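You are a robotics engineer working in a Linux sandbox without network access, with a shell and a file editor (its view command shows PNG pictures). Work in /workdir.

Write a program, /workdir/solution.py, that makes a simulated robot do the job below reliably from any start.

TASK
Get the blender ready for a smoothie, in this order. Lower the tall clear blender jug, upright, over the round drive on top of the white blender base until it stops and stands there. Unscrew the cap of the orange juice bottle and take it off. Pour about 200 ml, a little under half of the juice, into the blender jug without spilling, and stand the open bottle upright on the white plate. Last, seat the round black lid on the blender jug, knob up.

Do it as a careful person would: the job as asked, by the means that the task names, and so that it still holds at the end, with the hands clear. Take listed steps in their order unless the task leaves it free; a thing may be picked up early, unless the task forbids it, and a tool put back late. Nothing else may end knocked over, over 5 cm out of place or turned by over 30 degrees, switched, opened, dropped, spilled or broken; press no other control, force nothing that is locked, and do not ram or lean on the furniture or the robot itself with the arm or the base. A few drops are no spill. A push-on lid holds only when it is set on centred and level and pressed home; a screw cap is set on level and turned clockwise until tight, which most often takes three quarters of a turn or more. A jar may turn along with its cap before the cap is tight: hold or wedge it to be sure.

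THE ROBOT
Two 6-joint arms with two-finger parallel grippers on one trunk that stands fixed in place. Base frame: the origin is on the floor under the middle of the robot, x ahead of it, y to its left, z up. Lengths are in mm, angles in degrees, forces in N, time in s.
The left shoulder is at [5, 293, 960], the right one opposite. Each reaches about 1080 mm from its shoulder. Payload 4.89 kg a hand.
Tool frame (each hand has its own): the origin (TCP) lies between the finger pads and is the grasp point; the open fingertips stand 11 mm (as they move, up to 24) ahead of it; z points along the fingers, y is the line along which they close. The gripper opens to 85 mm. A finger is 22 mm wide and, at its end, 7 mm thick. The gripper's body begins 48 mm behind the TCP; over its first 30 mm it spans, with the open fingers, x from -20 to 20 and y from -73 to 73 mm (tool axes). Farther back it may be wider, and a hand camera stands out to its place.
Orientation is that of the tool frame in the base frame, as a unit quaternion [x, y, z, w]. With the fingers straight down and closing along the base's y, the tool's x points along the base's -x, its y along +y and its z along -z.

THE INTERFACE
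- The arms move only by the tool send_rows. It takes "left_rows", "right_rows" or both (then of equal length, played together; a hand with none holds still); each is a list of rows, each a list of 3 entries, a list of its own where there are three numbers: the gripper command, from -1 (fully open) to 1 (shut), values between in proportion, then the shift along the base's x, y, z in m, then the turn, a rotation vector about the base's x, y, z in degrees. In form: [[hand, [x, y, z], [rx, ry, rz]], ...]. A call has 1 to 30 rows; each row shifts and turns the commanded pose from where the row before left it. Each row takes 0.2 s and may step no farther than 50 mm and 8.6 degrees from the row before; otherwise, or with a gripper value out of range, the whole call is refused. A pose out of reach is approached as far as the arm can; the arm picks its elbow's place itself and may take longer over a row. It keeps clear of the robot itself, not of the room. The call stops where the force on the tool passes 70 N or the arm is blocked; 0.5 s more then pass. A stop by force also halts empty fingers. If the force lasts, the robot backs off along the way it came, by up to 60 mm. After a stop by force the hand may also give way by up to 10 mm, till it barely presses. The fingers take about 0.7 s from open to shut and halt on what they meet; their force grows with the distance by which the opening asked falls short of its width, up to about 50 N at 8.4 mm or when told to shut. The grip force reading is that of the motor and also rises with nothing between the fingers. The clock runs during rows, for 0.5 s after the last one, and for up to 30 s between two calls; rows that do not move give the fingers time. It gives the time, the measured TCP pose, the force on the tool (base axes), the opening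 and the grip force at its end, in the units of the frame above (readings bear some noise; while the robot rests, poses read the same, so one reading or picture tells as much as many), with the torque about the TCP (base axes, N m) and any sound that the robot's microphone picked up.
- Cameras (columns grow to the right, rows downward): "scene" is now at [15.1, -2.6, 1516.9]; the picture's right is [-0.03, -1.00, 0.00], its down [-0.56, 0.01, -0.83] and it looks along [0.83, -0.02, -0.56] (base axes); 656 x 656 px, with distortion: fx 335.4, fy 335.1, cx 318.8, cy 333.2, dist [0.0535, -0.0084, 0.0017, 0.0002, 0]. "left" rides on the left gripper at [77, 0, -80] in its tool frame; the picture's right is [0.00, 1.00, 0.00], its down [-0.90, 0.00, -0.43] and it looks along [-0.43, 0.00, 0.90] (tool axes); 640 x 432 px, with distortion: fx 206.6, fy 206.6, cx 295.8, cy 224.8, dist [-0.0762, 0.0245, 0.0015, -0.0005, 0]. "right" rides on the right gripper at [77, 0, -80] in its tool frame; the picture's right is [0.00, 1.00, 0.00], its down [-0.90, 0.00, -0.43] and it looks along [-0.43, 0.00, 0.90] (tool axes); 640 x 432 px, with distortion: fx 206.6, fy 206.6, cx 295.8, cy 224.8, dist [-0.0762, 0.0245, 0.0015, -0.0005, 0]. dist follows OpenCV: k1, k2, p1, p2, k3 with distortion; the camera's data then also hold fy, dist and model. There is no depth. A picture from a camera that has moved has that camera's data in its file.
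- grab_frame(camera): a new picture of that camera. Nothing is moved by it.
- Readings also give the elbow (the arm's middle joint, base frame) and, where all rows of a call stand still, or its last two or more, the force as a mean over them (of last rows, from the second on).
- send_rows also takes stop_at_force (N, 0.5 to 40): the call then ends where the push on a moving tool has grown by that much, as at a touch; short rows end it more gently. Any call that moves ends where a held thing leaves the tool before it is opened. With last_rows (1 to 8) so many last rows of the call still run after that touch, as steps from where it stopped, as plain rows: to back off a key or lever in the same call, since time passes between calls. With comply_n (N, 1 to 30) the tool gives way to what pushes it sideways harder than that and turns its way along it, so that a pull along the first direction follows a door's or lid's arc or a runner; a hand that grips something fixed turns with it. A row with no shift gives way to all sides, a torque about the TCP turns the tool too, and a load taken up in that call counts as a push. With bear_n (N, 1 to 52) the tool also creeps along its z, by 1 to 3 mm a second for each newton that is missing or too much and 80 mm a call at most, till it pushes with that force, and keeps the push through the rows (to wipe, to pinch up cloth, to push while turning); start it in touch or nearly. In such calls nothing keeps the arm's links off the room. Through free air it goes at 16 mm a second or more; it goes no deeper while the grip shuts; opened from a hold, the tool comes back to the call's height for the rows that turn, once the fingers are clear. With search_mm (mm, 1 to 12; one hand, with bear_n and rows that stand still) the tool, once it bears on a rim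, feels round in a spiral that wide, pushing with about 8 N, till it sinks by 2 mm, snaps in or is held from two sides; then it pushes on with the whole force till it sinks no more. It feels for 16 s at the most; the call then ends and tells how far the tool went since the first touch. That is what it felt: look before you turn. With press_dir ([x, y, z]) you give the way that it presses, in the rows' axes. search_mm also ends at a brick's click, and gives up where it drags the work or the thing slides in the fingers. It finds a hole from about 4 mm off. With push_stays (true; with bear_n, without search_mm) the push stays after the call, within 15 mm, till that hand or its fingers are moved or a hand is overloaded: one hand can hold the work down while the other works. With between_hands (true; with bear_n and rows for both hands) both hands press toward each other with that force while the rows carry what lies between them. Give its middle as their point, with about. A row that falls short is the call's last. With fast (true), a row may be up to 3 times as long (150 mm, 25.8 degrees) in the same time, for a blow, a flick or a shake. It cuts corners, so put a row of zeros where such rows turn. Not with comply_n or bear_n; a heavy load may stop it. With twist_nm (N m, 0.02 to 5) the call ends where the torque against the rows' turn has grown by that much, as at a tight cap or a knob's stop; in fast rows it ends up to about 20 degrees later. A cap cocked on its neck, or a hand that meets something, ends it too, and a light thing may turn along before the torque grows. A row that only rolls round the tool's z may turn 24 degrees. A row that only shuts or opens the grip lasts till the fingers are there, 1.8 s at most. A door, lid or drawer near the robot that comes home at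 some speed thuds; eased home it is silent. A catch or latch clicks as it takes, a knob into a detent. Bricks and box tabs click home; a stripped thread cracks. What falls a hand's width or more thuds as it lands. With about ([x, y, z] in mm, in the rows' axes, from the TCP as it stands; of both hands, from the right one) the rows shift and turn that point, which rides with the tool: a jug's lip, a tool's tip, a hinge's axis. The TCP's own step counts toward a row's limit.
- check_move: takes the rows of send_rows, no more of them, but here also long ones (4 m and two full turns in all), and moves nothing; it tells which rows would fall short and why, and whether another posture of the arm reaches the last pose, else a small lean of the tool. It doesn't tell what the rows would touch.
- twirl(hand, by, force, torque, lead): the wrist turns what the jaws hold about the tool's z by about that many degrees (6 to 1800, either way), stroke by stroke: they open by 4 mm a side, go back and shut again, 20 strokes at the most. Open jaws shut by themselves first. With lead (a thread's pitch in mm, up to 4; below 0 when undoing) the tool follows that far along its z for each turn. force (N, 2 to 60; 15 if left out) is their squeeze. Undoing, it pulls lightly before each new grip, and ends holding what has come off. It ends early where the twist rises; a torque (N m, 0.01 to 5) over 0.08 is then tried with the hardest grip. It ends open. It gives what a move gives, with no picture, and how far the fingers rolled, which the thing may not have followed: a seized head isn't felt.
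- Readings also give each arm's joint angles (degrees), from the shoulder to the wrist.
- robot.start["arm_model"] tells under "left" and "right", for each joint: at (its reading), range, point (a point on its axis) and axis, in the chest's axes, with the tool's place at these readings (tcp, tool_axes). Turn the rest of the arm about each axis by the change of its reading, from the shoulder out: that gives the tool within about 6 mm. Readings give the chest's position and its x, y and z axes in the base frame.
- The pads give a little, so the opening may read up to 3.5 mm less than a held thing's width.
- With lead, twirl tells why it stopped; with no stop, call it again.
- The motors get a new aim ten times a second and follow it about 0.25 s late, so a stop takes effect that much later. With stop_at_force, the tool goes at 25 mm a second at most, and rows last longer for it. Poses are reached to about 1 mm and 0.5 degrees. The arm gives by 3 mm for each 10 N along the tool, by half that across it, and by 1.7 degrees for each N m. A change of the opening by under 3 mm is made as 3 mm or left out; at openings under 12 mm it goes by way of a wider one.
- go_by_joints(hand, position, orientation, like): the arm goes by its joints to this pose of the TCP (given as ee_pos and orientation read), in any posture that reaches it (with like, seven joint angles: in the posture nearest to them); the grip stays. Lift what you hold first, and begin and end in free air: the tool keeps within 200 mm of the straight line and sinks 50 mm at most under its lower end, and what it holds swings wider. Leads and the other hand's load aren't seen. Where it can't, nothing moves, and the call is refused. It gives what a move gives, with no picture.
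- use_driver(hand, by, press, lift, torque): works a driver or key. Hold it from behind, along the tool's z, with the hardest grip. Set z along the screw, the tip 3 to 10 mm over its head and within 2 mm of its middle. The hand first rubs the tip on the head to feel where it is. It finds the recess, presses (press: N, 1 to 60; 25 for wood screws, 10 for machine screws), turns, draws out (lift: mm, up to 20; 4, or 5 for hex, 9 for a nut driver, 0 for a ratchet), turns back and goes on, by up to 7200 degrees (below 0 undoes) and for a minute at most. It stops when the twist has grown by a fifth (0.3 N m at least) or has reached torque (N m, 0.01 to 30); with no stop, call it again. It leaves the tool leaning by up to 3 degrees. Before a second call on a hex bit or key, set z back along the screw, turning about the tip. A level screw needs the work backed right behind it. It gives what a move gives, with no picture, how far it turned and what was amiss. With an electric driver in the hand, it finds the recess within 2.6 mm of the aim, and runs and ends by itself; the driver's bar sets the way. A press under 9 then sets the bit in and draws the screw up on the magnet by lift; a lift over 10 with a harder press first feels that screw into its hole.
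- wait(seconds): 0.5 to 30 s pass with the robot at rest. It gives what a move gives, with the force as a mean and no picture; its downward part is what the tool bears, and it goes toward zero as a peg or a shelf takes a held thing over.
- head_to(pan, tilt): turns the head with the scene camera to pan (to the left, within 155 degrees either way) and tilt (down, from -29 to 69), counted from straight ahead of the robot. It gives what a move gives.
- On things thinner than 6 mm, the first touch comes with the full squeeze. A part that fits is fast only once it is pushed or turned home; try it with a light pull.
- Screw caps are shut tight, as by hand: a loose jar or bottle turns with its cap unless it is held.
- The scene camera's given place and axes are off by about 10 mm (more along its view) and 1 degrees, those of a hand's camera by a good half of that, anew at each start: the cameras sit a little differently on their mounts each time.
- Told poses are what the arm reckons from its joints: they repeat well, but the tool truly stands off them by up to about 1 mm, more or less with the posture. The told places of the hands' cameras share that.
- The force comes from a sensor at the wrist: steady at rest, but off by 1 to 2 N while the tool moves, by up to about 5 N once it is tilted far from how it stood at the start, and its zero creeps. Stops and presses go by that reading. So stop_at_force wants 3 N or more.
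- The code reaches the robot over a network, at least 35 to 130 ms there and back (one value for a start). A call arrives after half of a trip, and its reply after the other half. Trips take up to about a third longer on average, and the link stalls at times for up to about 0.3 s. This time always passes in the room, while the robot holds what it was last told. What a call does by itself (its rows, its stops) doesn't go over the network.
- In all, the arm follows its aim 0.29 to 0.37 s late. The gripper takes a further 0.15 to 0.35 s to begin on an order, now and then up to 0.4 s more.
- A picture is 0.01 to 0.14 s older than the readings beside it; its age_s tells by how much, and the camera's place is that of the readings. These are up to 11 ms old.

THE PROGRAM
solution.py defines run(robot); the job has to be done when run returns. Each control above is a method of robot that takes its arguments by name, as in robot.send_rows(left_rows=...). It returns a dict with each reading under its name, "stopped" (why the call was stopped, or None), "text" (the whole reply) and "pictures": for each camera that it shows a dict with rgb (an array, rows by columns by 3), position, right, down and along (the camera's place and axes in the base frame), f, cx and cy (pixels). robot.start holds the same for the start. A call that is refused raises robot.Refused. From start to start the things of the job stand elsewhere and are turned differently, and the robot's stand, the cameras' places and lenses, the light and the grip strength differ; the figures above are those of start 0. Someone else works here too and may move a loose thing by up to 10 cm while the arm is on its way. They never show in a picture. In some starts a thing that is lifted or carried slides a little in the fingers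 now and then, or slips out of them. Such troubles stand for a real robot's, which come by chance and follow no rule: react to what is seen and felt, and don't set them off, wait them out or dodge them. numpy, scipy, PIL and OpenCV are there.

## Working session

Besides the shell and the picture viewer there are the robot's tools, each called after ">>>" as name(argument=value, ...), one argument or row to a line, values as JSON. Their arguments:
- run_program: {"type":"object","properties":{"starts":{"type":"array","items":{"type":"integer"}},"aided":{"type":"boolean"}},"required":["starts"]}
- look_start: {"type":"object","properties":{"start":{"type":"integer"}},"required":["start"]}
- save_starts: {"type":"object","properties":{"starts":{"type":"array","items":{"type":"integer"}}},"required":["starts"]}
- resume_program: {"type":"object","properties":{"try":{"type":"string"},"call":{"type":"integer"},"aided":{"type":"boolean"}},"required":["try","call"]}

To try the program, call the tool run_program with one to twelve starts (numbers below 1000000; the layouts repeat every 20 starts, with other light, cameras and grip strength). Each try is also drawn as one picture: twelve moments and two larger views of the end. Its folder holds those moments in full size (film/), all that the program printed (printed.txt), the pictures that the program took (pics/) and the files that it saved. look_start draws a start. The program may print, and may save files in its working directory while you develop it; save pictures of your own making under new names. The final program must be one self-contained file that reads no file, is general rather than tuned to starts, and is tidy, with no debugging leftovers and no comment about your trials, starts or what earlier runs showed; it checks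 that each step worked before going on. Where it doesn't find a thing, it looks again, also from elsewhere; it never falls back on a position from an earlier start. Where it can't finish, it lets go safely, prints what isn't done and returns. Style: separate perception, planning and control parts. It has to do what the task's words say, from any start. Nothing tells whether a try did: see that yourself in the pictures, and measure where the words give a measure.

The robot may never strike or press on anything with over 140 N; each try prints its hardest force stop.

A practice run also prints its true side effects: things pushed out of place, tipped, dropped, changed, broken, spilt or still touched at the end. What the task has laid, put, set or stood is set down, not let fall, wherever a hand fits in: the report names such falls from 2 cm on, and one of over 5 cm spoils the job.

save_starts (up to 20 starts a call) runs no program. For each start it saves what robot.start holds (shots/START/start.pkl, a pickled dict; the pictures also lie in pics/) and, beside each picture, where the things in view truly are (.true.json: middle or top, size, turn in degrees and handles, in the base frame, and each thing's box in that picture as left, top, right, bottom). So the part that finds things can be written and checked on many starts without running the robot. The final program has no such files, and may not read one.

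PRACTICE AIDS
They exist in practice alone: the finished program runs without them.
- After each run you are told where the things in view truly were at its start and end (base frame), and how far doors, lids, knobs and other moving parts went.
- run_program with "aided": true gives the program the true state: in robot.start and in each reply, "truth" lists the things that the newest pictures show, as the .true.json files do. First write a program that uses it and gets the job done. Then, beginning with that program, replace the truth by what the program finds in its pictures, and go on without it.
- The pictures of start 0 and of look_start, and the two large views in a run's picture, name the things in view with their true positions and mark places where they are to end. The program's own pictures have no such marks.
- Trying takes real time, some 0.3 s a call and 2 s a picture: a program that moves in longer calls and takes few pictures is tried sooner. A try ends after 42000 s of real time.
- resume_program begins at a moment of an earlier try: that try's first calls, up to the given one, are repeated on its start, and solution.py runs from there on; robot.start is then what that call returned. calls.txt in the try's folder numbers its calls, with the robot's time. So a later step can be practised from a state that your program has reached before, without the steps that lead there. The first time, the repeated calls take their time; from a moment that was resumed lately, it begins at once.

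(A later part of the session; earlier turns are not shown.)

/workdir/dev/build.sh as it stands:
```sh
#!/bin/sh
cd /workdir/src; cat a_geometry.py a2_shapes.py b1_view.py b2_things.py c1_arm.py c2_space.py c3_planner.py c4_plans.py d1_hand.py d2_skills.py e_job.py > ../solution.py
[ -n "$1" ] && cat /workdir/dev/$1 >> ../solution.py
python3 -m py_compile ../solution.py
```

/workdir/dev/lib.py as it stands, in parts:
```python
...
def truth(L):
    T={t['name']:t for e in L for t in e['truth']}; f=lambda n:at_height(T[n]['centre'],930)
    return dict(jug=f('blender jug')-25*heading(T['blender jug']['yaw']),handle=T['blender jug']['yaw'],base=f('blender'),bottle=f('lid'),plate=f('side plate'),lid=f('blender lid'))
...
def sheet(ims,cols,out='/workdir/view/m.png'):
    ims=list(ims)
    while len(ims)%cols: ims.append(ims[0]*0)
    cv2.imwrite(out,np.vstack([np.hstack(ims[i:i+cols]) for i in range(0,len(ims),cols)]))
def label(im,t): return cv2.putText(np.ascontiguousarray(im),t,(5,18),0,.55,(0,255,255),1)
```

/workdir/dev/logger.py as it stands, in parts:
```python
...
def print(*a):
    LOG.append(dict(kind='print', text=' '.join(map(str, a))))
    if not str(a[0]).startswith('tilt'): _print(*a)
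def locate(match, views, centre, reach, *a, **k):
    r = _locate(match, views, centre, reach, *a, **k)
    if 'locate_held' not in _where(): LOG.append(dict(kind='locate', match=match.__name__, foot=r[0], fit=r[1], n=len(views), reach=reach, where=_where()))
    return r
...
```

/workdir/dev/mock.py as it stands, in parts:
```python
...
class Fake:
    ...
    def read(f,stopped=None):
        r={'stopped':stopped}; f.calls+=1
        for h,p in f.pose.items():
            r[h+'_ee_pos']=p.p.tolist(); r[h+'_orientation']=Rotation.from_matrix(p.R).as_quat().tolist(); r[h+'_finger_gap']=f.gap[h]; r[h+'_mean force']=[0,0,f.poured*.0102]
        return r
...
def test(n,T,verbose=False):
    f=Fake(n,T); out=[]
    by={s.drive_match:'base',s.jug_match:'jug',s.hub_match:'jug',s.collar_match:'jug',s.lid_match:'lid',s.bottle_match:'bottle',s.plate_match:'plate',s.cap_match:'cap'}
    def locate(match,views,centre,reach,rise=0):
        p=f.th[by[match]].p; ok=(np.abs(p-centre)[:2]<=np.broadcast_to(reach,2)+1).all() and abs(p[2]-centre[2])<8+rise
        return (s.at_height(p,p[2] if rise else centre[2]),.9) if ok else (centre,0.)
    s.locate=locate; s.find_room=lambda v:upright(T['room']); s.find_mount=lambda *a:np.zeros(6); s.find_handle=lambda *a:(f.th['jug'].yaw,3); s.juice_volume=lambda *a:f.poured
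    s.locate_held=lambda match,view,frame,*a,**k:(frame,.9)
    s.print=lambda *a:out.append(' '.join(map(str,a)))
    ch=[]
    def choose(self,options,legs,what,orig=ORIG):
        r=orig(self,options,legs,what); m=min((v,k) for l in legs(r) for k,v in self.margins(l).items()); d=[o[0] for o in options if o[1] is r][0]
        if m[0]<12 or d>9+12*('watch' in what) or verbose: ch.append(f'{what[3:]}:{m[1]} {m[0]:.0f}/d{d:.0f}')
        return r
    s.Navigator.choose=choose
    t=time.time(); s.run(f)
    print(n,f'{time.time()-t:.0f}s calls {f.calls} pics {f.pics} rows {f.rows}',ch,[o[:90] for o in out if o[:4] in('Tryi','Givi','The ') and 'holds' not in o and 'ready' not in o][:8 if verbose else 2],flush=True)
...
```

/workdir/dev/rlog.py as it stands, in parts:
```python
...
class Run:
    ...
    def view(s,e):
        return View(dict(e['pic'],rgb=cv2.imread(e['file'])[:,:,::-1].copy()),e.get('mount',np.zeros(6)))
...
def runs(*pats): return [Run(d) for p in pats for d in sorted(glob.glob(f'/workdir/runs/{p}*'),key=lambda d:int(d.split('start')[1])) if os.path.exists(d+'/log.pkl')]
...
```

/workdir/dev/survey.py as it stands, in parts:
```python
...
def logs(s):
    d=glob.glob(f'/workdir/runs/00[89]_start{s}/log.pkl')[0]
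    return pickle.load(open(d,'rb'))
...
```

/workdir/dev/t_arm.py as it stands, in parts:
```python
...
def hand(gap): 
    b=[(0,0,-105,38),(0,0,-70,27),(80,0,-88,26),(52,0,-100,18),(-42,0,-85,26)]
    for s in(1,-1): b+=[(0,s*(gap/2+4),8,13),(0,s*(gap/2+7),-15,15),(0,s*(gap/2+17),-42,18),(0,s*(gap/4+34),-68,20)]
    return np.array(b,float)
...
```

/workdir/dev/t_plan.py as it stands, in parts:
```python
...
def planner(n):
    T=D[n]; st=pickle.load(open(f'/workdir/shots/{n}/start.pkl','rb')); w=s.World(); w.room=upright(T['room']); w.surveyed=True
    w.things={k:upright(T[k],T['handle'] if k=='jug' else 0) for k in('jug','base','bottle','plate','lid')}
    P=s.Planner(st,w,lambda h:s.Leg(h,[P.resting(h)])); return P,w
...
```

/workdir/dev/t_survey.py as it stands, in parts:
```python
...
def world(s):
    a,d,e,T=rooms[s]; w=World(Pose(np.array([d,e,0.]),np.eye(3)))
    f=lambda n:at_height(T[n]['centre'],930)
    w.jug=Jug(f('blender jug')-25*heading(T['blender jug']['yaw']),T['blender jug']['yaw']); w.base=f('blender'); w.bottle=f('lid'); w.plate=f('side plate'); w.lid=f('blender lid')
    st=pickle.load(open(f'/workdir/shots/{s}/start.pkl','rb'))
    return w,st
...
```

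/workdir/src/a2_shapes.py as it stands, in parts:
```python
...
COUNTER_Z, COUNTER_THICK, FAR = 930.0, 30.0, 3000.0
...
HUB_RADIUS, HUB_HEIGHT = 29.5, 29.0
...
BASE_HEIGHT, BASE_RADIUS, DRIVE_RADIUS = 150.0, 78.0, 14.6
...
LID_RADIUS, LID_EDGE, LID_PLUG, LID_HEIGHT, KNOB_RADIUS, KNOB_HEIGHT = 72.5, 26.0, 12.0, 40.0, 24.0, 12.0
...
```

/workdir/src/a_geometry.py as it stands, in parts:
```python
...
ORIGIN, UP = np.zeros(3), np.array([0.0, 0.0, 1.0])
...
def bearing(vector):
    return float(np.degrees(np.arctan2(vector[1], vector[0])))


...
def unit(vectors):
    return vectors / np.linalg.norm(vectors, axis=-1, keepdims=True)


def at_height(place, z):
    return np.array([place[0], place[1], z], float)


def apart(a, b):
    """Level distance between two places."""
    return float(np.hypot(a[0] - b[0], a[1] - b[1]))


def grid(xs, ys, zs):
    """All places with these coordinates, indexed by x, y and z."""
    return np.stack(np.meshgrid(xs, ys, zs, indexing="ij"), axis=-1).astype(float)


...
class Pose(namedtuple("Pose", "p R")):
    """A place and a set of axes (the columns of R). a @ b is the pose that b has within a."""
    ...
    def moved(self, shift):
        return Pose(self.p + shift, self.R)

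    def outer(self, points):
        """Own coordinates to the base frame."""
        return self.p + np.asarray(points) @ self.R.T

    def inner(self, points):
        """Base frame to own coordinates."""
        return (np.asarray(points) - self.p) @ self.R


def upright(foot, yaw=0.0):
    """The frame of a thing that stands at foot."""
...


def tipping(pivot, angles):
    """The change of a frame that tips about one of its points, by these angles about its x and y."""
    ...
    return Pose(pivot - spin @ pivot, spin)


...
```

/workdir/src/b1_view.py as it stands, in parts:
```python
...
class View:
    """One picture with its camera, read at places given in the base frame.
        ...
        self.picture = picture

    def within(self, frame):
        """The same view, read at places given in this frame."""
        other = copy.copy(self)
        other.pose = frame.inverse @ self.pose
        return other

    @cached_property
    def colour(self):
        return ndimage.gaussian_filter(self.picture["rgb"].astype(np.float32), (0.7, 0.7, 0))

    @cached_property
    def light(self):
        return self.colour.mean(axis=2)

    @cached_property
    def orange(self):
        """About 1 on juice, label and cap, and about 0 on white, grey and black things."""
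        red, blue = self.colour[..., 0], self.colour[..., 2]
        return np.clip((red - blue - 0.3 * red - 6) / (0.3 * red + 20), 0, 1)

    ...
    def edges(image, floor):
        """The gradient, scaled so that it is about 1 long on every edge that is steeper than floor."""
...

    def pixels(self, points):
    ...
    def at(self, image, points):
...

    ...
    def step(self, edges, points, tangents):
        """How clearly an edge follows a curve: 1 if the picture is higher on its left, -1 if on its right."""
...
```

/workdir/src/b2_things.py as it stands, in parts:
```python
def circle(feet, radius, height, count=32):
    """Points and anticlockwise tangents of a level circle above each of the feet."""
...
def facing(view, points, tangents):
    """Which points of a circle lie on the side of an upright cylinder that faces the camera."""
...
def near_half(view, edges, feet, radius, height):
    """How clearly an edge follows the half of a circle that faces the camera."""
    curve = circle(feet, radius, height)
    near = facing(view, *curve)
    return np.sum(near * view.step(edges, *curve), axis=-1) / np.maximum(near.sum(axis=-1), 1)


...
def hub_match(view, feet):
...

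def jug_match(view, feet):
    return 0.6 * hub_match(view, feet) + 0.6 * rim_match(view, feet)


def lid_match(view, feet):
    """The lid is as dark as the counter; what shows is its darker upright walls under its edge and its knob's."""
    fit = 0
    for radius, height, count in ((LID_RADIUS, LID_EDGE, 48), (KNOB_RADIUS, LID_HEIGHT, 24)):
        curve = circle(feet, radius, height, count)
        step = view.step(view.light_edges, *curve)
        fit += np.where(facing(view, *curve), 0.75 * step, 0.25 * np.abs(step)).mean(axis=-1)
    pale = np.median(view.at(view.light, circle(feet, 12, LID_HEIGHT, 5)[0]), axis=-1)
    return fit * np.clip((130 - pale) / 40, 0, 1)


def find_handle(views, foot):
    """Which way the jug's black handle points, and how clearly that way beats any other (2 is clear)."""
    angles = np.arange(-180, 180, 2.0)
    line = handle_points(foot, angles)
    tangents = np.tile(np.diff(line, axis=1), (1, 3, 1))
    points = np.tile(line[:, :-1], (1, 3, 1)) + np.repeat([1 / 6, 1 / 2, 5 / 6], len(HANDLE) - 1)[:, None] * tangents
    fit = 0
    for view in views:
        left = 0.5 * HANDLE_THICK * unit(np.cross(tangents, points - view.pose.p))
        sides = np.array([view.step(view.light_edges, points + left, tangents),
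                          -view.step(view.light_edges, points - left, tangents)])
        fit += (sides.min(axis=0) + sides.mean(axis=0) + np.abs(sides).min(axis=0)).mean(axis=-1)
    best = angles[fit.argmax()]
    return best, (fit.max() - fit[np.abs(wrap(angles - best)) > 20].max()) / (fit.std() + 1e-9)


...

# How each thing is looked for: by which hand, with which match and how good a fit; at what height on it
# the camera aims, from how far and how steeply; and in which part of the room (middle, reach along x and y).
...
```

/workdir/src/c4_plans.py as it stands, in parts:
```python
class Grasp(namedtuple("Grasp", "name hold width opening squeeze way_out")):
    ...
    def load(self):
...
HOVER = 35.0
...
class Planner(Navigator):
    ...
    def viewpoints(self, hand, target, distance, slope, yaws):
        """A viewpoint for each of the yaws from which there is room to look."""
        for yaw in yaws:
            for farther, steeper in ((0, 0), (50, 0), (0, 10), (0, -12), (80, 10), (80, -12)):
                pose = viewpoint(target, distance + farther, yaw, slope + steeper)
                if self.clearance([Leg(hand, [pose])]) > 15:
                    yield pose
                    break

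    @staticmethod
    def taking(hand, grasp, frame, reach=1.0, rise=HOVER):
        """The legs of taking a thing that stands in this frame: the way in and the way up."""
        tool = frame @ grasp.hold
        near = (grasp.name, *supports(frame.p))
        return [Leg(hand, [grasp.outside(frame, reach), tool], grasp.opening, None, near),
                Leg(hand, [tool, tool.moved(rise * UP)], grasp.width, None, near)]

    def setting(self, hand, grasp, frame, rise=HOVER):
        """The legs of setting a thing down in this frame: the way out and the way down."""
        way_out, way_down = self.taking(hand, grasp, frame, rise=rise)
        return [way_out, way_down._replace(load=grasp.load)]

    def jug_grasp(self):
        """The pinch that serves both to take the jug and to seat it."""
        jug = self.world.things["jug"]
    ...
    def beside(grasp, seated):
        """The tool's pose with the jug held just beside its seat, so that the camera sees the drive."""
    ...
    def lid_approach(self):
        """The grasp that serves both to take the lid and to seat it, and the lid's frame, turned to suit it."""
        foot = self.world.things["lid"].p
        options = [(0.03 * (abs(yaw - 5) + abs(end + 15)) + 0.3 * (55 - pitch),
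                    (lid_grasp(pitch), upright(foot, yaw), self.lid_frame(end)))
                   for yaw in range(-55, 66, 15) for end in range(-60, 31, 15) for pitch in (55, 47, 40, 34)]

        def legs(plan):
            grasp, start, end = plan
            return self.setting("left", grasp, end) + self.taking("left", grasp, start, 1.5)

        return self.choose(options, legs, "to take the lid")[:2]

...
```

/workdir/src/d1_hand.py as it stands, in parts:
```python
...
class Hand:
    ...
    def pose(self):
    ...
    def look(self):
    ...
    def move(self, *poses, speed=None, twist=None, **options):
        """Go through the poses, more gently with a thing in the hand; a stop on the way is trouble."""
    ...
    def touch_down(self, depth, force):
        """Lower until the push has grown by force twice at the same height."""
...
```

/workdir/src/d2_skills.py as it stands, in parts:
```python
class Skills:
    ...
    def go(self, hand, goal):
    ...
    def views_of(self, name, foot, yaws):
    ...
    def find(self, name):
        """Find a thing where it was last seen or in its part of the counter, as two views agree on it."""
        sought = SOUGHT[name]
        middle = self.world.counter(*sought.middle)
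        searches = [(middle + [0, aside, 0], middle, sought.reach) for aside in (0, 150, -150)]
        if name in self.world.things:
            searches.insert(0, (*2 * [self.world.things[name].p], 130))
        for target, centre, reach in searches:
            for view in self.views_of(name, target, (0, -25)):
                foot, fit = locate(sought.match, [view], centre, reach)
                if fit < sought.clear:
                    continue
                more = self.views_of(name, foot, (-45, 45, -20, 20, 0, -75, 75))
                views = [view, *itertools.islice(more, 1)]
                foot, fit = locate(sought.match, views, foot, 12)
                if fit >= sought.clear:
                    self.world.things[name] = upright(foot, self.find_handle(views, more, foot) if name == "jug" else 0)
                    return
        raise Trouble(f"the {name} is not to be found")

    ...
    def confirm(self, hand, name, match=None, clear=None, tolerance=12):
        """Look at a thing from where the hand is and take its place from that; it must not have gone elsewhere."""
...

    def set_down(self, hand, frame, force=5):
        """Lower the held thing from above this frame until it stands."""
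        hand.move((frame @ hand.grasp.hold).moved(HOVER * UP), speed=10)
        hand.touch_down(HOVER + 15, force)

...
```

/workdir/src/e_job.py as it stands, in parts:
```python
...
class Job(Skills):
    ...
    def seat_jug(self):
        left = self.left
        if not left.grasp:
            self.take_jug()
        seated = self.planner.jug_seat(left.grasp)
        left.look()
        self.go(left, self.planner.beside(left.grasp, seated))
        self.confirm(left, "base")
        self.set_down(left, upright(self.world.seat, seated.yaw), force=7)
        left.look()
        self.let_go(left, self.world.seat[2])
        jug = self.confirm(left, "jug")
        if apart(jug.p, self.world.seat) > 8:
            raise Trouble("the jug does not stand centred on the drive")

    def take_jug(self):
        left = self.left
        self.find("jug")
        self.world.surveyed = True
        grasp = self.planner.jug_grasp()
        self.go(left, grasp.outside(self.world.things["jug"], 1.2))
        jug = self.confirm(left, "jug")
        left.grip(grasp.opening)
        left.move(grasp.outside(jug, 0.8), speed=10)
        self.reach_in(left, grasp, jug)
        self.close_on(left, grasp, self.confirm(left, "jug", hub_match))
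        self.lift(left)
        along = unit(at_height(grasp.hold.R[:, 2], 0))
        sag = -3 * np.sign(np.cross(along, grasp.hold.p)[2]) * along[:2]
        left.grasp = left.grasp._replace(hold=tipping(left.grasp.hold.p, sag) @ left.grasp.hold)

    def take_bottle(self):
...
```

```bash
cd /workdir/dev; cat > lidset.py <<'E'
from rlog import *
M=pickle.load(open('/workdir/dev/mounts.pkl','rb'))
def visible(v,f):
    p=v.pixels(circle(f,75,26)[0]); return p.real.min()>3 and p.real.max()<637 and p.imag.min()>3 and p.imag.max()<265
def lidset(pats=('014',)):
    out=[]
    for s in S:
        L=logs(s); T=truth(L)
        for e in L:
            if e['cam']=='left' and '_g' not in e['tag']:
                v=View(e['pic'],M[s,'left'])
                if visible(v,T['lid']): out.append((f"{s} {e['tag']}",v,T['lid']))
    for r in runs(*pats):
        for g in r.G:
            if g['args']['camera']=='left' and 'lid' in g['now'] and abs(g['now']['lid']['foot'][2]-930)<3 and 'calib' not in g['where']:
                v=r.view(g); f=at_height(g['now']['lid']['foot'],930)
                if visible(v,f): out.append((f"{r.name} {g['n']}",v,f))
    return out
def geo(v,f):
    d=v.pose.p-f-26*UP; return np.linalg.norm(d),np.degrees(np.arctan2(d[2],np.hypot(*d[:2]))),bearing(-d)
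if __name__=='__main__':
    D=lidset(); print(len(D)); import collections
    by=collections.defaultdict(list)
    for n,v,f in D: by[n.split()[1] if len(n.split()[0])<3 else 'run'].append(geo(v,f))
    for k,a in by.items(): print(k,len(a),np.mean(a,0),np.std(a,0))
    # rectified mean pictures, camera toward the bottom
    ims=[]
    for k in by:
        acc=[]
        for n,v,f in D:
            if (n.split()[1] if len(n.split()[0])<3 else 'run')!=k: continue
            fr=upright(f,geo(v,f)[2]); P=fr.outer(grid(np.arange(130,-130,-.8),np.arange(130,-130,-.8),[26])[:,:,0])
            a=np.log(v.at(v.light,P)+8); acc.append(a-np.median(a[100:220,100:220]))
        ims.append(label(cv2.cvtColor(np.clip(128+220*np.median(acc,0),0,255).astype(np.uint8),cv2.COLOR_GRAY2BGR),k))
    sheet(ims,4)
E
python3 lidset.py
```

```text
130
start 16 [588.25  55.9   40.4 ] [26.39  2.73  8.71]
left1 19 [373.34  69.73  17.79] [ 5.82  2.05 17.48]
left3 19 [466.85  51.1   66.75] [21.77  3.4   4.5 ]
left4 19 [466.24  48.15  79.97] [25.12  3.64  3.19]
left6 19 [476.97  70.72  14.56] [ 5.6   1.52 14.41]
left2 1 [335.28  69.74 -78.46] [0. 0. 0.]
run 37 [441.21  54.32  38.65] [76.17 13.16 42.27]
```

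View /workdir/view/m.png

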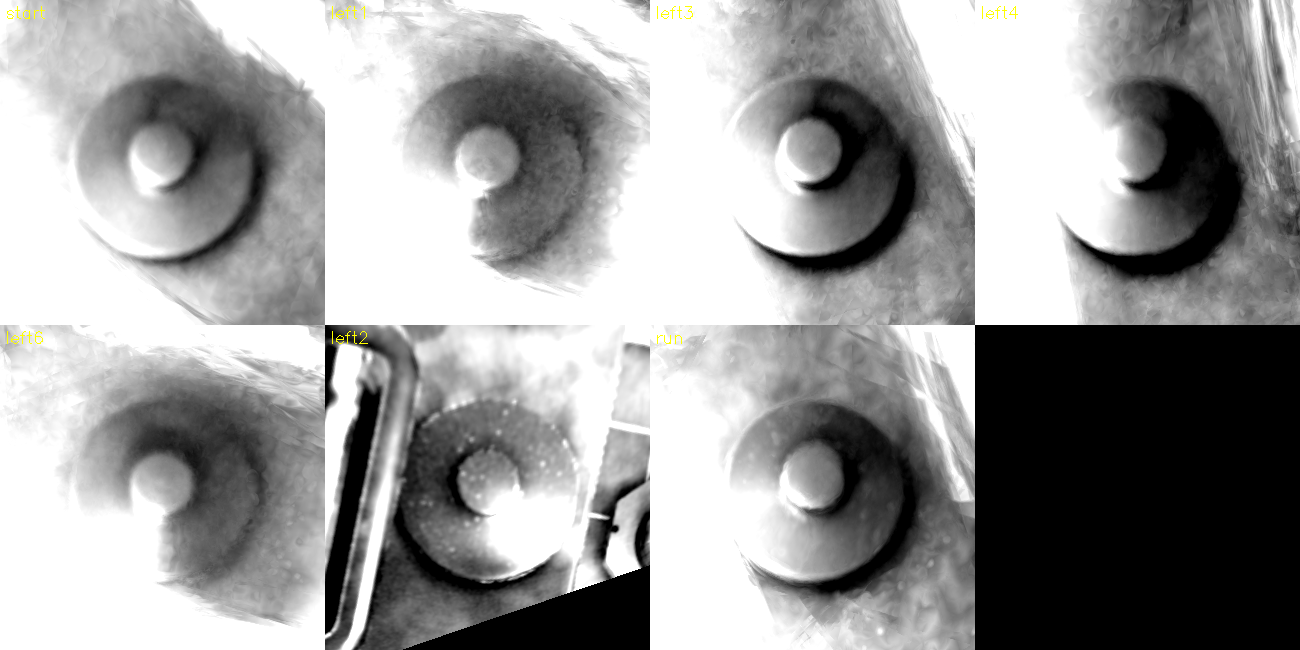

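```bash
cd /workdir/dev; cat > t_lid2.py <<'E'
from lidset import *
D=lidset(); ims=[]
for n,v,f in D:
    if n.split()[1] in ('left3','left1') and len(ims)<36:
        fr=upright(f,geo(v,f)[2]); P=fr.outer(grid(np.arange(126,-126,-1.2),np.arange(126,-126,-1.2),[26])[:,:,0])
        a=v.at(v.light,P); ims.append(label(cv2.cvtColor(np.clip(255*(a/140)**.6,0,255).astype(np.uint8),cv2.COLOR_GRAY2BGR),n+f' {np.median(a[70:140,70:140]):.0f}'))
sheet(ims,6)
E
python3 t_lid2.py
```

```text
(no output)
```

View /workdir/view/m.png

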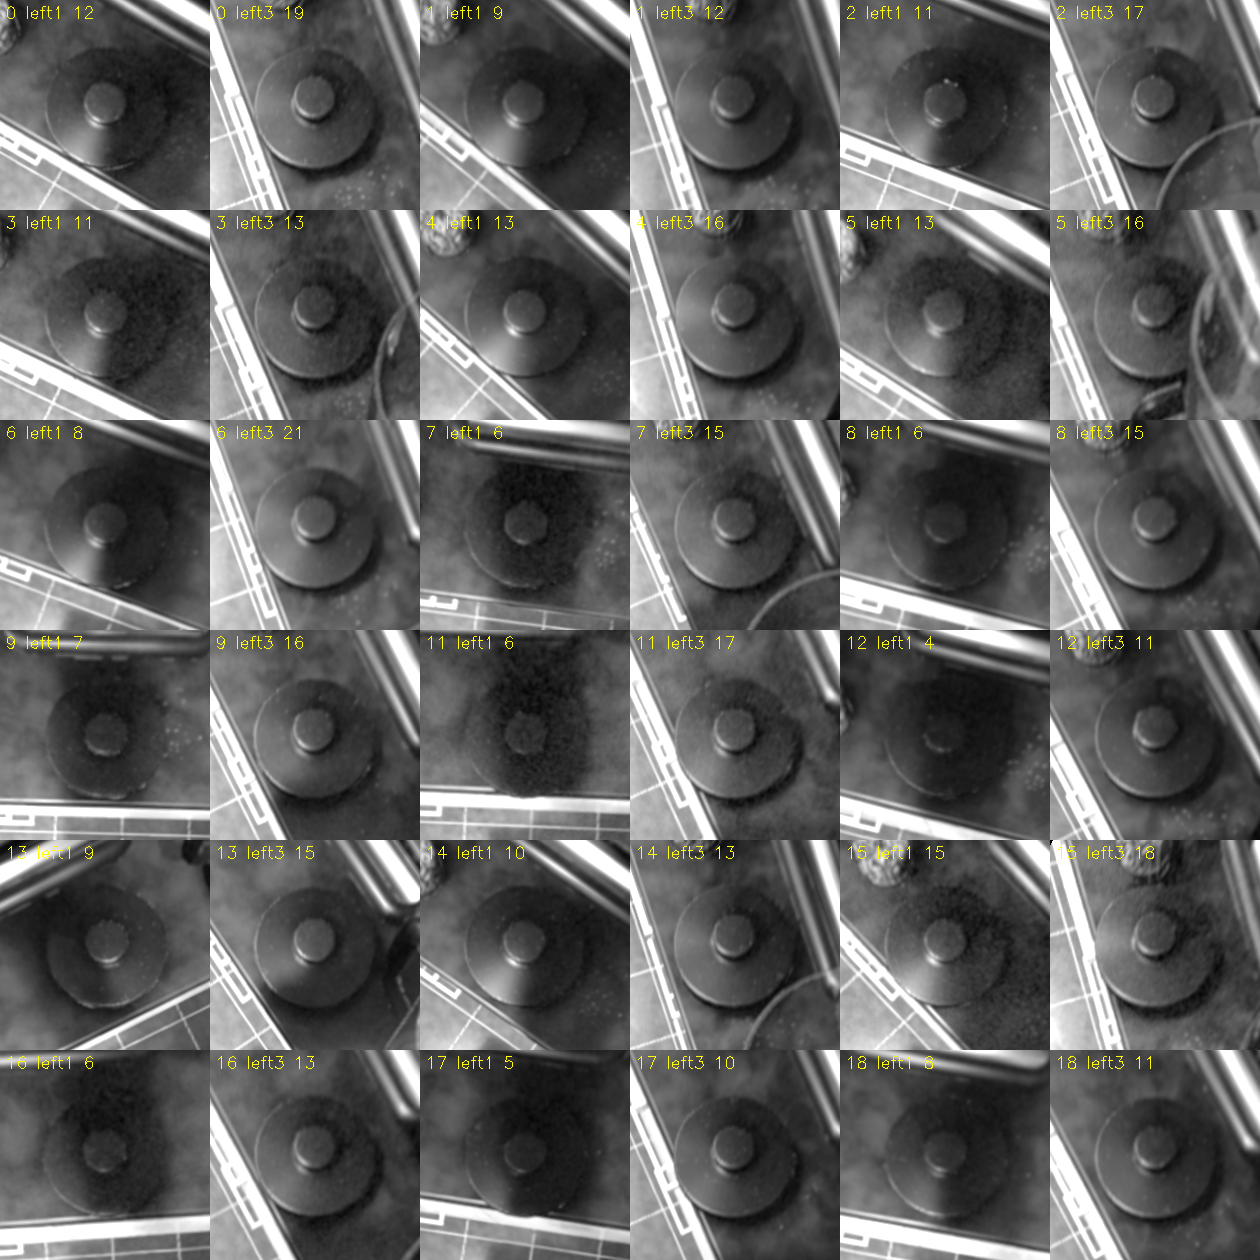

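```bash
cd /workdir/dev; cat > t_lid3.py <<'E'
from lidset import *
D=[d for d in lidset() if d[0].split()[1] not in('start','left6')]
def parts(v,feet,E,R=LID_RADIUS,H=LID_EDGE,r=KNOB_RADIUS):
    c=circle(feet,R,H,48); s=v.step(E,*c); near=facing(v,*c)
    k=circle(feet,r,LID_HEIGHT,24); t=v.step(E,*k); kn=facing(v,*k)
    return (s*near).sum(-1)/np.maximum(near.sum(-1),1),(t*kn).sum(-1)/np.maximum(kn.sum(-1),1),(t*~kn).sum(-1)/np.maximum((~kn).sum(-1),1)
def dark(v,feet): return np.clip((130-np.percentile(v.at(v.light,circle(feet,50,28,8)[0]),90,axis=-1))/40,0,1)
def ed(v,s,fl):
    k=f'e{s}{fl}'
    if k not in v.__dict__: v.__dict__[k]=v.edges(ndimage.gaussian_filter(v.light,s),fl)
    return v.__dict__[k]
def mk(s,fl,mode):
    def m(v,feet):
        a,b,c=parts(v,feet,ed(v,s,fl)); k=(b+c)/2
        return dark(v,feet)*(dict(sum=(a+k)/2,geo=np.sqrt(np.maximum(a,0)*np.maximum(k,0)),mn=np.minimum(a,k))[mode])
    return m
V={'old':lid_match}
for s,fl in((0,1.5),(0,.5),(.7,.3),(1,.2)):
    for mode in('sum','geo'): V[f'{s} {fl} {mode}']=mk(s,fl,mode)
G=grid(np.arange(-100,140,4.),np.arange(-220,220,4.),[0]).reshape(-1,3); G=G[np.hypot(*G[:,:2].T)>20]
for name,m in V.items():
    o=[]
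    for n,v,f in D[::2]:
        p,fit=locate(m,[v],f,8); riv=m(v,f+G).max(); g=geo(v,f); o.append([g[2]>45,fit,riv,*upright(f,g[2]).inner(p)[:2]])
    o=np.array(o)
    print(f'{name:12s}',*[f'| fit {np.percentile(a[:,1],[0,10,50])} riv {np.percentile(a[:,2],[50,100])} lose {np.sum(a[:,1]<a[:,2]+.03)}/{len(a)} e {a[:,3:].mean(0)}' for a in (o[o[:,0]>0],o[o[:,0]==0])],flush=True)
E
python3 t_lid3.py
```

```text
old          | fit [0.34 0.37 0.44] riv [0.24 0.29] lose 0/33 e [-1.29  0.97] | fit [0.18 0.21 0.3 ] riv [0.22 0.29] lose 4/15 e [-1.19  0.29]
0 1.5 sum    | fit [0.35 0.41 0.5 ] riv [0.21 0.29] lose 0/33 e [-1.2   0.95] | fit [0.13 0.23 0.31] riv [0.22 0.36] lose 5/15 e [-0.88  0.27]
0 1.5 geo    | fit [0.34 0.4  0.49] riv [0.19 0.24] lose 0/33 e [-1.2   0.99] | fit [0.   0.23 0.3 ] riv [0.21 0.25] lose 3/15 e [-1.48 -0.41]
0 0.5 sum    | fit [0.41 0.48 0.59] riv [0.24 0.31] lose 0/33 e [-1.2   0.99] | fit [0.17 0.29 0.39] riv [0.26 0.37] lose 3/15 e [-0.9   0.14]
0 0.5 geo    | fit [0.39 0.45 0.58] riv [0.22 0.29] lose 0/33 e [-1.19  1.02] | fit [0.   0.28 0.39] riv [0.25 0.3 ] lose 2/15 e [-1.51 -0.54]
0.7 0.3 sum  | fit [0.39 0.48 0.6 ] riv [0.26 0.33] lose 0/33 e [-1.21  1.12] | fit [0.17 0.28 0.41] riv [0.3  0.35] lose 3/15 e [-0.99  0.04]
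0.7 0.3 geo  | fit [0.37 0.45 0.6 ] riv [0.25 0.33] lose 0/33 e [-1.22  1.17] | fit [0.   0.27 0.41] riv [0.29 0.33] lose 3/15 e [-1.57 -0.51]
1 0.2 sum    | fit [0.37 0.47 0.61] riv [0.28 0.35] lose 0/33 e [-1.25  1.28] | fit [0.16 0.29 0.44] riv [0.33 0.37] lose 4/15 e [-1.15 -0.03]
1 0.2 geo    | fit [0.33 0.45 0.61] riv [0.27 0.35] lose 0/33 e [-1.24  1.38] | fit [0.   0.26 0.44] riv [0.32 0.36] lose 5/15 e [-1.61 -0.56]
```

```bash
cd /workdir/dev; python3 - <<'E'
from rlog import *
for r in runs('014'):
    for g in r.G:
        if 'seat_jug' in g['where'] and 'jug' in g['now'] and g['n']<95:
            t=g['now']['jug']; b=Pose(*g['things']['jug']).yaw if 'jug' in g['things'] else Pose(*g['held']['jug'][0]).yaw if 'jug' in g['held'] else np.nan
            print(r.name,g['n'],g['where'][-30:],round(b),t['yaw'], t['raw'].get('turn'))
print(t['raw'])
E
```

```text
Traceback (most recent call last):
  File "<stdin>", line 6, in <module>
ValueError: cannot convert float NaN to integer
```

```bash
cd /workdir/dev; python3 - <<'E'
from rlog import *
for r in runs('014'):
    for g in r.G:
        if 'seat_jug' in g['where'] and 'jug' in g['now'] and g['n']<86:
            t=g['now']['jug']; b=Pose(*g['things']['jug']).yaw if 'jug' in g['things'] else Pose(*g['held']['jug'][0]).yaw if 'jug' in g['held'] else 999
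            print(r.name,g['n'],g['where'][-30:],round(b),t['yaw'])
print(t['raw'])
E
```

```text
014_start1 53 t_jug/take_jug/find/views/look 999 84.0
014_start1 56 t_jug/take_jug/find/views/look 999 84.0
014_start1 59 ug/find/find_handle/views/look 999 84.0
014_start1 62 seat_jug/take_jug/confirm/look 84 84.0
014_start1 67 seat_jug/take_jug/confirm/look 84 84.0
014_start1 71 seat_jug/look 84 85.0
014_start1 75 seat_jug/confirm/look 30 30.0
014_start1 80 seat_jug/look 30 30.0
014_start1 84 seat_jug/confirm/look 30 31.0
014_start6 43 t_jug/take_jug/find/views/look 999 -85.0
014_start6 46 t_jug/take_jug/find/views/look 999 -85.0
014_start6 49 ug/find/find_handle/views/look 999 -85.0
014_start6 52 ug/find/find_handle/views/look 999 -85.0
014_start6 55 seat_jug/take_jug/confirm/look -86 -85.0
014_start6 60 seat_jug/take_jug/confirm/look -86 -85.0
014_start6 64 seat_jug/look -86 -84.0
014_start6 68 seat_jug/confirm/look -50 -50.0
014_start6 73 seat_jug/look -50 -50.0
014_start6 77 seat_jug/confirm/look -50 -46.0
014_start6 82 t_jug/take_jug/find/views/look -50 -46.0
014_start6 85 t_jug/take_jug/find/views/look -50 -46.0
{'name': 'blender jug', 'centre': [796.0, -43.0, 1183.0], 'size': [190.0, 136.0, 205.0], 'yaw': -46.0, 'tilt': 0, 'foot_top_z': [1080.0, 1285.0], 'handles': [[854.0, -103.0, 1207.0]]}
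```

```bash
cd /workdir/src; python3 - <<'E'
import re
def sub(f,a,b):
    s=open(f).read(); assert s.count(a)==1,(f,a,s.count(a)); open(f,'w').write(s.replace(a,b))
sub('b1_view.py','''    @cached_property
    def orange_edges(self):''','''    @cached_property
    def dim_edges(self):
        return self.edges(self.light, 0.5)

    @cached_property
    def orange_edges(self):''')
s=open('b2_things.py').read()
a=s.index('def jug_match'); b=s.index('def find_handle')
s=s[:a]+'''def jug_match(view, feet):
    """The steel hub shows anywhere, the rim over the dark counter and the black collar on the white base."""
    outline = collar_match if feet[..., 2].min() > COUNTER_Z + BASE_HEIGHT / 2 else rim_match
    return 0.6 * (hub_match(view, feet) + outline(view, feet))


def lid_match(view, feet):
    """The lid is as dark as the counter; what shows is the shade under its near edge and round its knob."""
    edge = near_half(view, view.dim_edges, feet, LID_RADIUS, LID_EDGE - 1.2)
    knob = view.step(view.dim_edges, *circle(feet, KNOB_RADIUS, LID_HEIGHT - 1.2, 24)).mean(axis=-1)
    pale = np.percentile(view.at(view.light, circle(feet, 50, LID_EDGE, 8)[0]), 80, axis=-1)
    return np.sqrt(np.maximum(edge, 0) * np.maximum(knob, 0)) * np.clip((130 - pale) / 40, 0, 1)


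'''+s[b:]
s=s.replace('''    curve = circle(feet, radius, height)
    near = facing''','''    curve = circle(feet, radius, height, 48)
    near = facing''')
a=s.index('# How each thing is looked for')
s=s[:a]+'''def locate_held(match, view, frame, pivot, height):
    """The frame of a thing that may have swung about pivot, from a match that sees it at this height."""
    fit = 0.0
    for reach in (30, 6, 3):
        (x, y, _), fit = locate(match, [view.within(frame)], ORIGIN, reach)
        frame = frame @ tipping(pivot, np.degrees([y, -x]) / (pivot[2] - height))
    return frame, fit


# How each thing is looked for: by which hand, with which match and how good a fit; at what height on it the
# camera aims, from how far, how steeply and along which yaws; and in which part of the room (middle, reach).
Sought = namedtuple("Sought", "hand match clear aim distance slope yaws middle reach")
FRONT, SIDE = (0, -25, -45, 45, 20, -75, 75), (65, 45, 85, 30, -60, -40, 0)
SOUGHT = {
    "base": Sought("left", drive_match, 0.6, 150, 350, 38, FRONT, (370, 600), (220, 250)),
    "jug": Sought("left", jug_match, 0.38, 100, 340, 62, FRONT, (130, 700), (130, 300)),
    "lid": Sought("left", lid_match, 0.33, 30, 400, 50, SIDE, (130, 980), (130, 220)),
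    "bottle": Sought("right", bottle_match, 0.45, 70, 340, 35, FRONT, (130, 480), (130, 300)),
    "plate": Sought("right", plate_match, 0.45, 20, 380, 62, FRONT, (130, 220), (130, 200)),
}
'''
open('b2_things.py','w').write(s)
sub('d2_skills.py','self.views_of(name, target, (0, -25))','self.views_of(name, target, sought.yaws[:2])')
sub('d2_skills.py','self.views_of(name, foot, (-45, 45, -20, 20, 0, -75, 75))','self.views_of(name, foot, sought.yaws[2:] + sought.yaws[:2])')
sub('c4_plans.py','((0, 0), (50, 0), (0, 10), (0, -12), (80, 10), (80, -12))','itertools.product((0, 80, -60), (0, 10, -12, -24))')
sub('c4_plans.py','''        options = [(0.03 * (abs(yaw - 5) + abs(end + 15)) + 0.3 * (55 - pitch),''','''        options = [(0.1 * abs(yaw - 50) + 0.03 * abs(end + 15) + 0.3 * (55 - pitch),''')
sub('d2_skills.py','''    def set_down(self''','''    @staticmethod
    def mind_hold(hand, match, height):
        """See how the held thing has swung in the fingers, and take that into its grasp."""
        frame, fit = locate_held(match, hand.look(), hand.carried, hand.grasp.hold.p, height)
        if fit > 0.25:
            hand.grasp = hand.grasp._replace(hold=frame.inverse @ hand.pose)

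    def set_down(self''')
sub('e_job.py','''        left.look()
        self.go(left, self.planner.beside(left.grasp, seated))
        self.confirm(left, "base")
        self.set_down(left, upright(self.world.seat, seated.yaw), force=7)
''','''        self.go(left, self.planner.beside(left.grasp, seated))
        seated = upright(self.confirm(left, "base").p + BASE_HEIGHT * UP, seated.yaw)
        for height in (HOVER, HOVER / 2):
            left.move((seated @ left.grasp.hold).moved(height * UP), speed=10)
            self.mind_hold(left, hub_match, HUB_HEIGHT)
        self.set_down(left, seated, force=7, height=HOVER / 2)
''')
sub('e_job.py','apart(jug.p, self.world.seat) > 8','apart(jug.p, self.world.seat) > 6')
sub('e_job.py','''        along = unit(at_height(grasp.hold.R[:, 2], 0))
        sag = -3 * np.sign(np.cross(along, grasp.hold.p)[2]) * along[:2]
        left.grasp = left.grasp._replace(hold=tipping(left.grasp.hold.p, sag) @ left.grasp.hold)
''','''        self.mind_hold(left, hub_match, HUB_HEIGHT)
''')
sub('d2_skills.py','''    def set_down(self, hand, frame, force=5):''','''    def set_down(self, hand, frame, force=5, height=HOVER):''')
sub('d2_skills.py','''        hand.move((frame @ hand.grasp.hold).moved(HOVER * UP), speed=10)
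        hand.touch_down(HOVER + 15, force)''','''        hand.move((frame @ hand.grasp.hold).moved(height * UP), speed=10)
        hand.touch_down(height + 15, force)''')
E
cd ../dev; python3 - <<'E'
from rlog import *
for r in runs('014'):
    for g in r.G:
        if 'jug' in g['held'] and 'jug' in g['now'] and g['n']<111:
            c,p=map(lambda a:Pose(*a),g['held']['jug']); t=g['now']['jug']
            f,fit=locate_held(hub_match,r.view(g),c,c.inner(p.p),HUB_HEIGHT)
            print(r.name,g['n'],f'{fit:.2f}',np.round(c.outer([25,0,102.7])-t['raw']['centre'],1),np.round(f.outer([25,0,102.7])-t['raw']['centre'],1),round(f.lean,1),t['tilt'])
E
cd ..; dev/build.sh; python3 dev/mock.py
```

```text
014_start1 71 0.64 [-1.1 -1.1  0.2] [-0.4 -0.7  0.4] 3.9 3
014_start1 75 0.53 [-1.4  0.3  0. ] [-0.5 -0.3  0.6] 0.7 0
014_start1 80 0.48 [-1.5  1.   0. ] [-0.5  0.6  0.4] 0.8 0
014_start1 101 0.43 [-3.  -0.1 -1.8] [-0.6 -1.4 -0.4] 3.6 3
014_start1 104 0.53 [-3.2  0.4 -1.8] [-1.  -1.7 -0. ] 2.0 1
014_start1 109 0.49 [-3.   0.8 -0.8] [-0.5 -0.7  0.6] 1.9 1
014_start6 64 0.72 [-1.7  2.7 -1.2] [-1.5 -0.   0.3] 3.5 3
014_start6 68 0.43 [-4.7  3.2 -1.4] [-0.6  0.7  0.6] 3.3 3
014_start6 73 0.55 [-5.1  3.7 -1.3] [-1.2  0.5  1.3] 3.5 3
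0 2s calls 179 pics 66 rows 704 [] ['Trying again: the jug does not stand centred on the drive.', 'Trying again: the jug does not stand centred on the drive.']
1 4s calls 181 pics 66 rows 717 [] ['Trying again: the jug does not stand centred on the drive.', 'Trying again: the jug does not stand centred on the drive.']
2 2s calls 180 pics 66 rows 698 [] ['Trying again: the jug does not stand centred on the drive.', 'Trying again: the jug does not stand centred on the drive.']
3 2s calls 179 pics 66 rows 703 [] ['Trying again: the jug does not stand centred on the drive.', 'Trying again: the jug does not stand centred on the drive.']
4 2s calls 179 pics 66 rows 708 [] ['Trying again: the jug does not stand centred on the drive.', 'Trying again: the jug does not stand centred on the drive.']
5 2s calls 180 pics 66 rows 710 [] ['Trying again: the jug does not stand centred on the drive.', 'Trying again: the jug does not stand centred on the drive.']
6 2s calls 181 pics 66 rows 727 [] ['Trying again: the jug does not stand centred on the drive.', 'Trying again: the jug does not stand centred on the drive.']
7 2s calls 179 pics 66 rows 719 [] ['Trying again: the jug does not stand centred on the drive.', 'Trying again: the jug does not stand centred on the drive.']
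8 2s calls 181 pics 66 rows 709 [] ['Trying again: the jug does not stand centred on the drive.', 'Trying again: the jug does not stand centred on the drive.']
9 3s calls 180 pics 66 rows 700 [] ['Trying again: the jug does not stand centred on the drive.', 'Trying again: the jug does not stand centred on the drive.']
11 2s calls 181 pics 66 rows 718 [] ['Trying again: the jug does not stand centred on the drive.', 'Trying again: the jug does not stand centred on the drive.']
12 2s calls 179 pics 66 rows 708 [] ['Trying again: the jug does not stand centred on the drive.', 'Trying again: the jug does not stand centred on the drive.']
13 7s calls 181 pics 66 rows 726 [] ['Trying again: the jug does not stand centred on the drive.', 'Trying again: the jug does not stand centred on the drive.']
14 1s calls 179 pics 66 rows 718 [] ['Trying again: the jug does not stand centred on the drive.', 'Trying again: the jug does not stand centred on the drive.']
15 2s calls 180 pics 66 rows 713 [] ['Trying again: the jug does not stand centred on the drive.', 'Trying again: the jug does not stand centred on the drive.']
16 4s calls 188 pics 66 rows 727 ['take the jug:cupboard 25/d9', 'take the jug:cupboard 25/d9', 'take the jug:cupboard 25/d10', 'take the jug:cupboard 25/d10', 'take the jug:cupboard 25/d10'] ['Trying again: the jug does not stand centred on the drive.', 'Trying again: the jug does not stand centred on the drive.']
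17 1s calls 179 pics 66 rows 700 [] ['Trying again: the jug does not stand centred on the drive.', 'Trying again: the jug does not stand centred on the drive.']
18 2s calls 181 pics 66 rows 716 [] ['Trying again: the jug does not stand centred on the drive.', 'Trying again: the jug does not stand centred on the drive.']
19 5s calls 179 pics 66 rows 692 [] ['Trying again: the jug does not stand centred on the drive.', 'Trying again: the jug does not stand centred on the drive.']
```

```bash
cd /workdir; sed -i 's/s.locate_held=lambda match,view,frame,\*a,\*\*k:(frame,.9)/s.locate_held=lambda match,view,frame,*a,**k:(f.th[by[match]],.9)/' dev/mock.py; python3 dev/mock.py; dev/build.sh logger.py
```

```text
0 2s calls 221 pics 60 rows 845 [] []
1 3s calls 222 pics 60 rows 845 [] []
2 2s calls 221 pics 60 rows 831 [] []
3 2s calls 220 pics 60 rows 832 [] []
4 1s calls 220 pics 60 rows 842 [] []
5 1s calls 221 pics 60 rows 820 [] []
6 1s calls 221 pics 60 rows 825 [] []
7 2s calls 226 pics 60 rows 908 ['unscrew the cap:joints 22/d17'] []
8 1s calls 221 pics 60 rows 839 [] []
9 3s calls 221 pics 60 rows 839 [] []
11 1s calls 221 pics 60 rows 829 [] []
12 1s calls 226 pics 60 rows 870 ['unscrew the cap:other arm 22/d16'] []
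13 7s calls 222 pics 60 rows 845 [] []
14 1s calls 219 pics 60 rows 821 [] []
15 1s calls 220 pics 60 rows 820 [] []
16 5s calls 224 pics 60 rows 876 ['take the jug:cupboard 25/d9', 'take the lid:cupboard 8/d7', 'seat the lid:cupboard 8/d0'] []
17 2s calls 220 pics 60 rows 824 [] []
18 2s calls 223 pics 60 rows 844 [] []
19 2s calls 220 pics 60 rows 824 [] []
```

```bash
cd /workdir; dev/build.sh logger.py; tail -5 solution.py; ls runs | tail -4
```

```text
Job.__init__ = _new
def run(robot):
    try: _run(_Robot(robot))
    except Exception: _print(_tb.format_exc()[-900:])
    finally: pickle.dump(LOG, open('log.pkl', 'wb'))
012_start6
013_start1
014_start1
014_start6
```

>>> run_program(
  starts=[1,6],
  aided=true,
)

```text
start 1: the program ran to its end; ended at 458 s after 295 calls; force stops 0; side effects: none; picture: runs/015_start1/film.png
truly, at the start (base frame, mm): blender jug middle [578.0, 99.0, 1033.0], turned 84.0 degrees; blender middle [770.0, -20.0, 1005.0], turned -90.0 degrees; orange juice bottle middle [539.0, -70.0, 1029.0], turned -109.0 degrees; side plate middle [557.0, -381.0, 940.0], turned 80.0 degrees; blender lid middle [541.0, 410.0, 949.0], turned -113.0 degrees; lid middle [539.0, -70.0, 1123.0], turned -109.0 degrees
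truly, at the end (base frame, mm): blender jug middle [791.0, -9.0, 1183.0], turned 29.0 degrees; blender middle [770.0, -20.0, 1005.0], turned -90.0 degrees; orange juice bottle middle [561.0, -382.0, 1035.0], turned -144.0 degrees; side plate middle [557.0, -381.0, 940.0], turned 80.0 degrees; blender lid middle [579.0, 339.0, 949.0], turned -114.0 degrees; sandwich press switch middle [669.0, 260.0, 958.0], turned to -7.0 degrees (shut -7.0, open 7.0); cereal beaker middle [560.0, 570.0, 985.0], turned 90.0 degrees; lid middle [548.0, 138.0, 938.0], turned 116.0 degrees; bread bin lid middle [785.0, -370.0, 1046.0], turned to -0.0 degrees (shut 0.0, open 78.0); sandwich press plate middle [783.0, 370.0, 1023.0], turned to -0.0 degrees (shut 0.0, open 100.0)
truly, parts that move: blender drive turns from 0 (shut) to 180 (open) degrees: 0 at the start, 0 to 0 on the way, 0 at the end; bread bin lid turns from 0 (shut) to 78 (open) degrees: -0 at the start, -0 to -0 on the way, -0 at the end; blender speed dial turns from 0 (shut) to 120 (open) degrees: 0 at the start, 0 to 0 on the way, 0 at the end; sandwich press switch turns from -7 (shut) to 7 (open) degrees: -7 at the start, -7 to -7 on the way, -7 at the end; sandwich press plate turns from 0 (shut) to 100 (open) degrees: -0 at the start, -0 to -0 on the way, -0 at the end; bakeware cupboard left door turns from 0 (shut) to 100 (open) degrees: 0 at the start, 0 to 0 on the way, 0 at the end; air fryer timer dial turns from 0 (shut) to 270 (open) degrees: 0 at the start, 0 to 0 on the way, 0 at the end
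The jug holds about 210.375 ml by its level and 191 ml by weight.
Trying again: the lid is not where it was.
Trying again: the lid is not where it was.
Trying again: the lid is not where it was.
Trying again: the lid is not where it was.
Giving up: the lid has been moved by 112 mm. Not done: seat the lid on the jug.

start 6: the program ran to its end; ended at 492 s after 322 calls; force stops 0; side effects: none; picture: runs/015_start6/film.png
truly, at the start (base frame, mm): blender jug middle [545.0, 68.0, 1033.0], turned -85.0 degrees; blender middle [770.0, -20.0, 1005.0], turned -90.0 degrees; orange juice bottle middle [531.0, -121.0, 1029.0], turned 144.0 degrees; side plate middle [565.0, -318.0, 940.0], turned 94.0 degrees; blender lid middle [545.0, 372.0, 949.0], turned 131.0 degrees; lid middle [531.0, -121.0, 1123.0], turned 143.0 degrees
truly, at the end (base frame, mm): blender jug middle [787.0, -38.0, 1183.0], turned -49.0 degrees; blender middle [770.0, -20.0, 1005.0], turned -90.0 degrees; orange juice bottle middle [571.0, -319.0, 1035.0], turned 126.0 degrees; side plate middle [565.0, -318.0, 940.0], turned 94.0 degrees; blender lid middle [545.0, 372.0, 949.0], turned 131.0 degrees; sandwich press switch middle [669.0, 260.0, 958.0], turned to -7.0 degrees (shut -7.0, open 7.0); bread bin lid middle [785.0, -370.0, 1046.0], turned to -0.0 degrees (shut 0.0, open 78.0); sandwich press plate middle [783.0, 370.0, 1023.0], turned to -0.0 degrees (shut 0.0, open 100.0); cereal beaker middle [560.0, 570.0, 985.0], turned 90.0 degrees; blender speed dial middle [677.0, -20.0, 1015.0], turned to 0.0 degrees (shut 0.0, open 120.0)
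truly, parts that move: blender drive turns from 0 (shut) to 180 (open) degrees: 0 at the start, 0 to 0 on the way, 0 at the end; bread bin lid turns from 0 (shut) to 78 (open) degrees: -0 at the start, -0 to -0 on the way, -0 at the end; blender speed dial turns from 0 (shut) to 120 (open) degrees: 0 at the start, 0 to 0 on the way, 0 at the end; sandwich press switch turns from -7 (shut) to 7 (open) degrees: -7 at the start, -7 to -7 on the way, -7 at the end; sandwich press plate turns from 0 (shut) to 100 (open) degrees: -0 at the start, -0 to -0 on the way, -0 at the end; air fryer timer dial turns from 0 (shut) to 270 (open) degrees: 0 at the start, 0 to 0 on the way, 0 at the end; air fryer basket slides from 0 (shut) to 195 (open) mm: 0 at the start, 0 to 0 on the way, 0 at the end
Trying again: the jug has been moved by 54 mm.
The jug holds about None ml by its level and 237 ml by weight.
Trying again: the lid is not where it was.
Trying again: the lid is not where it was.
Trying again: the lid is not where it was.
Trying again: the lid is not where it was.
Giving up: the lid is not where it was. Not done: seat the lid on the jug.
```

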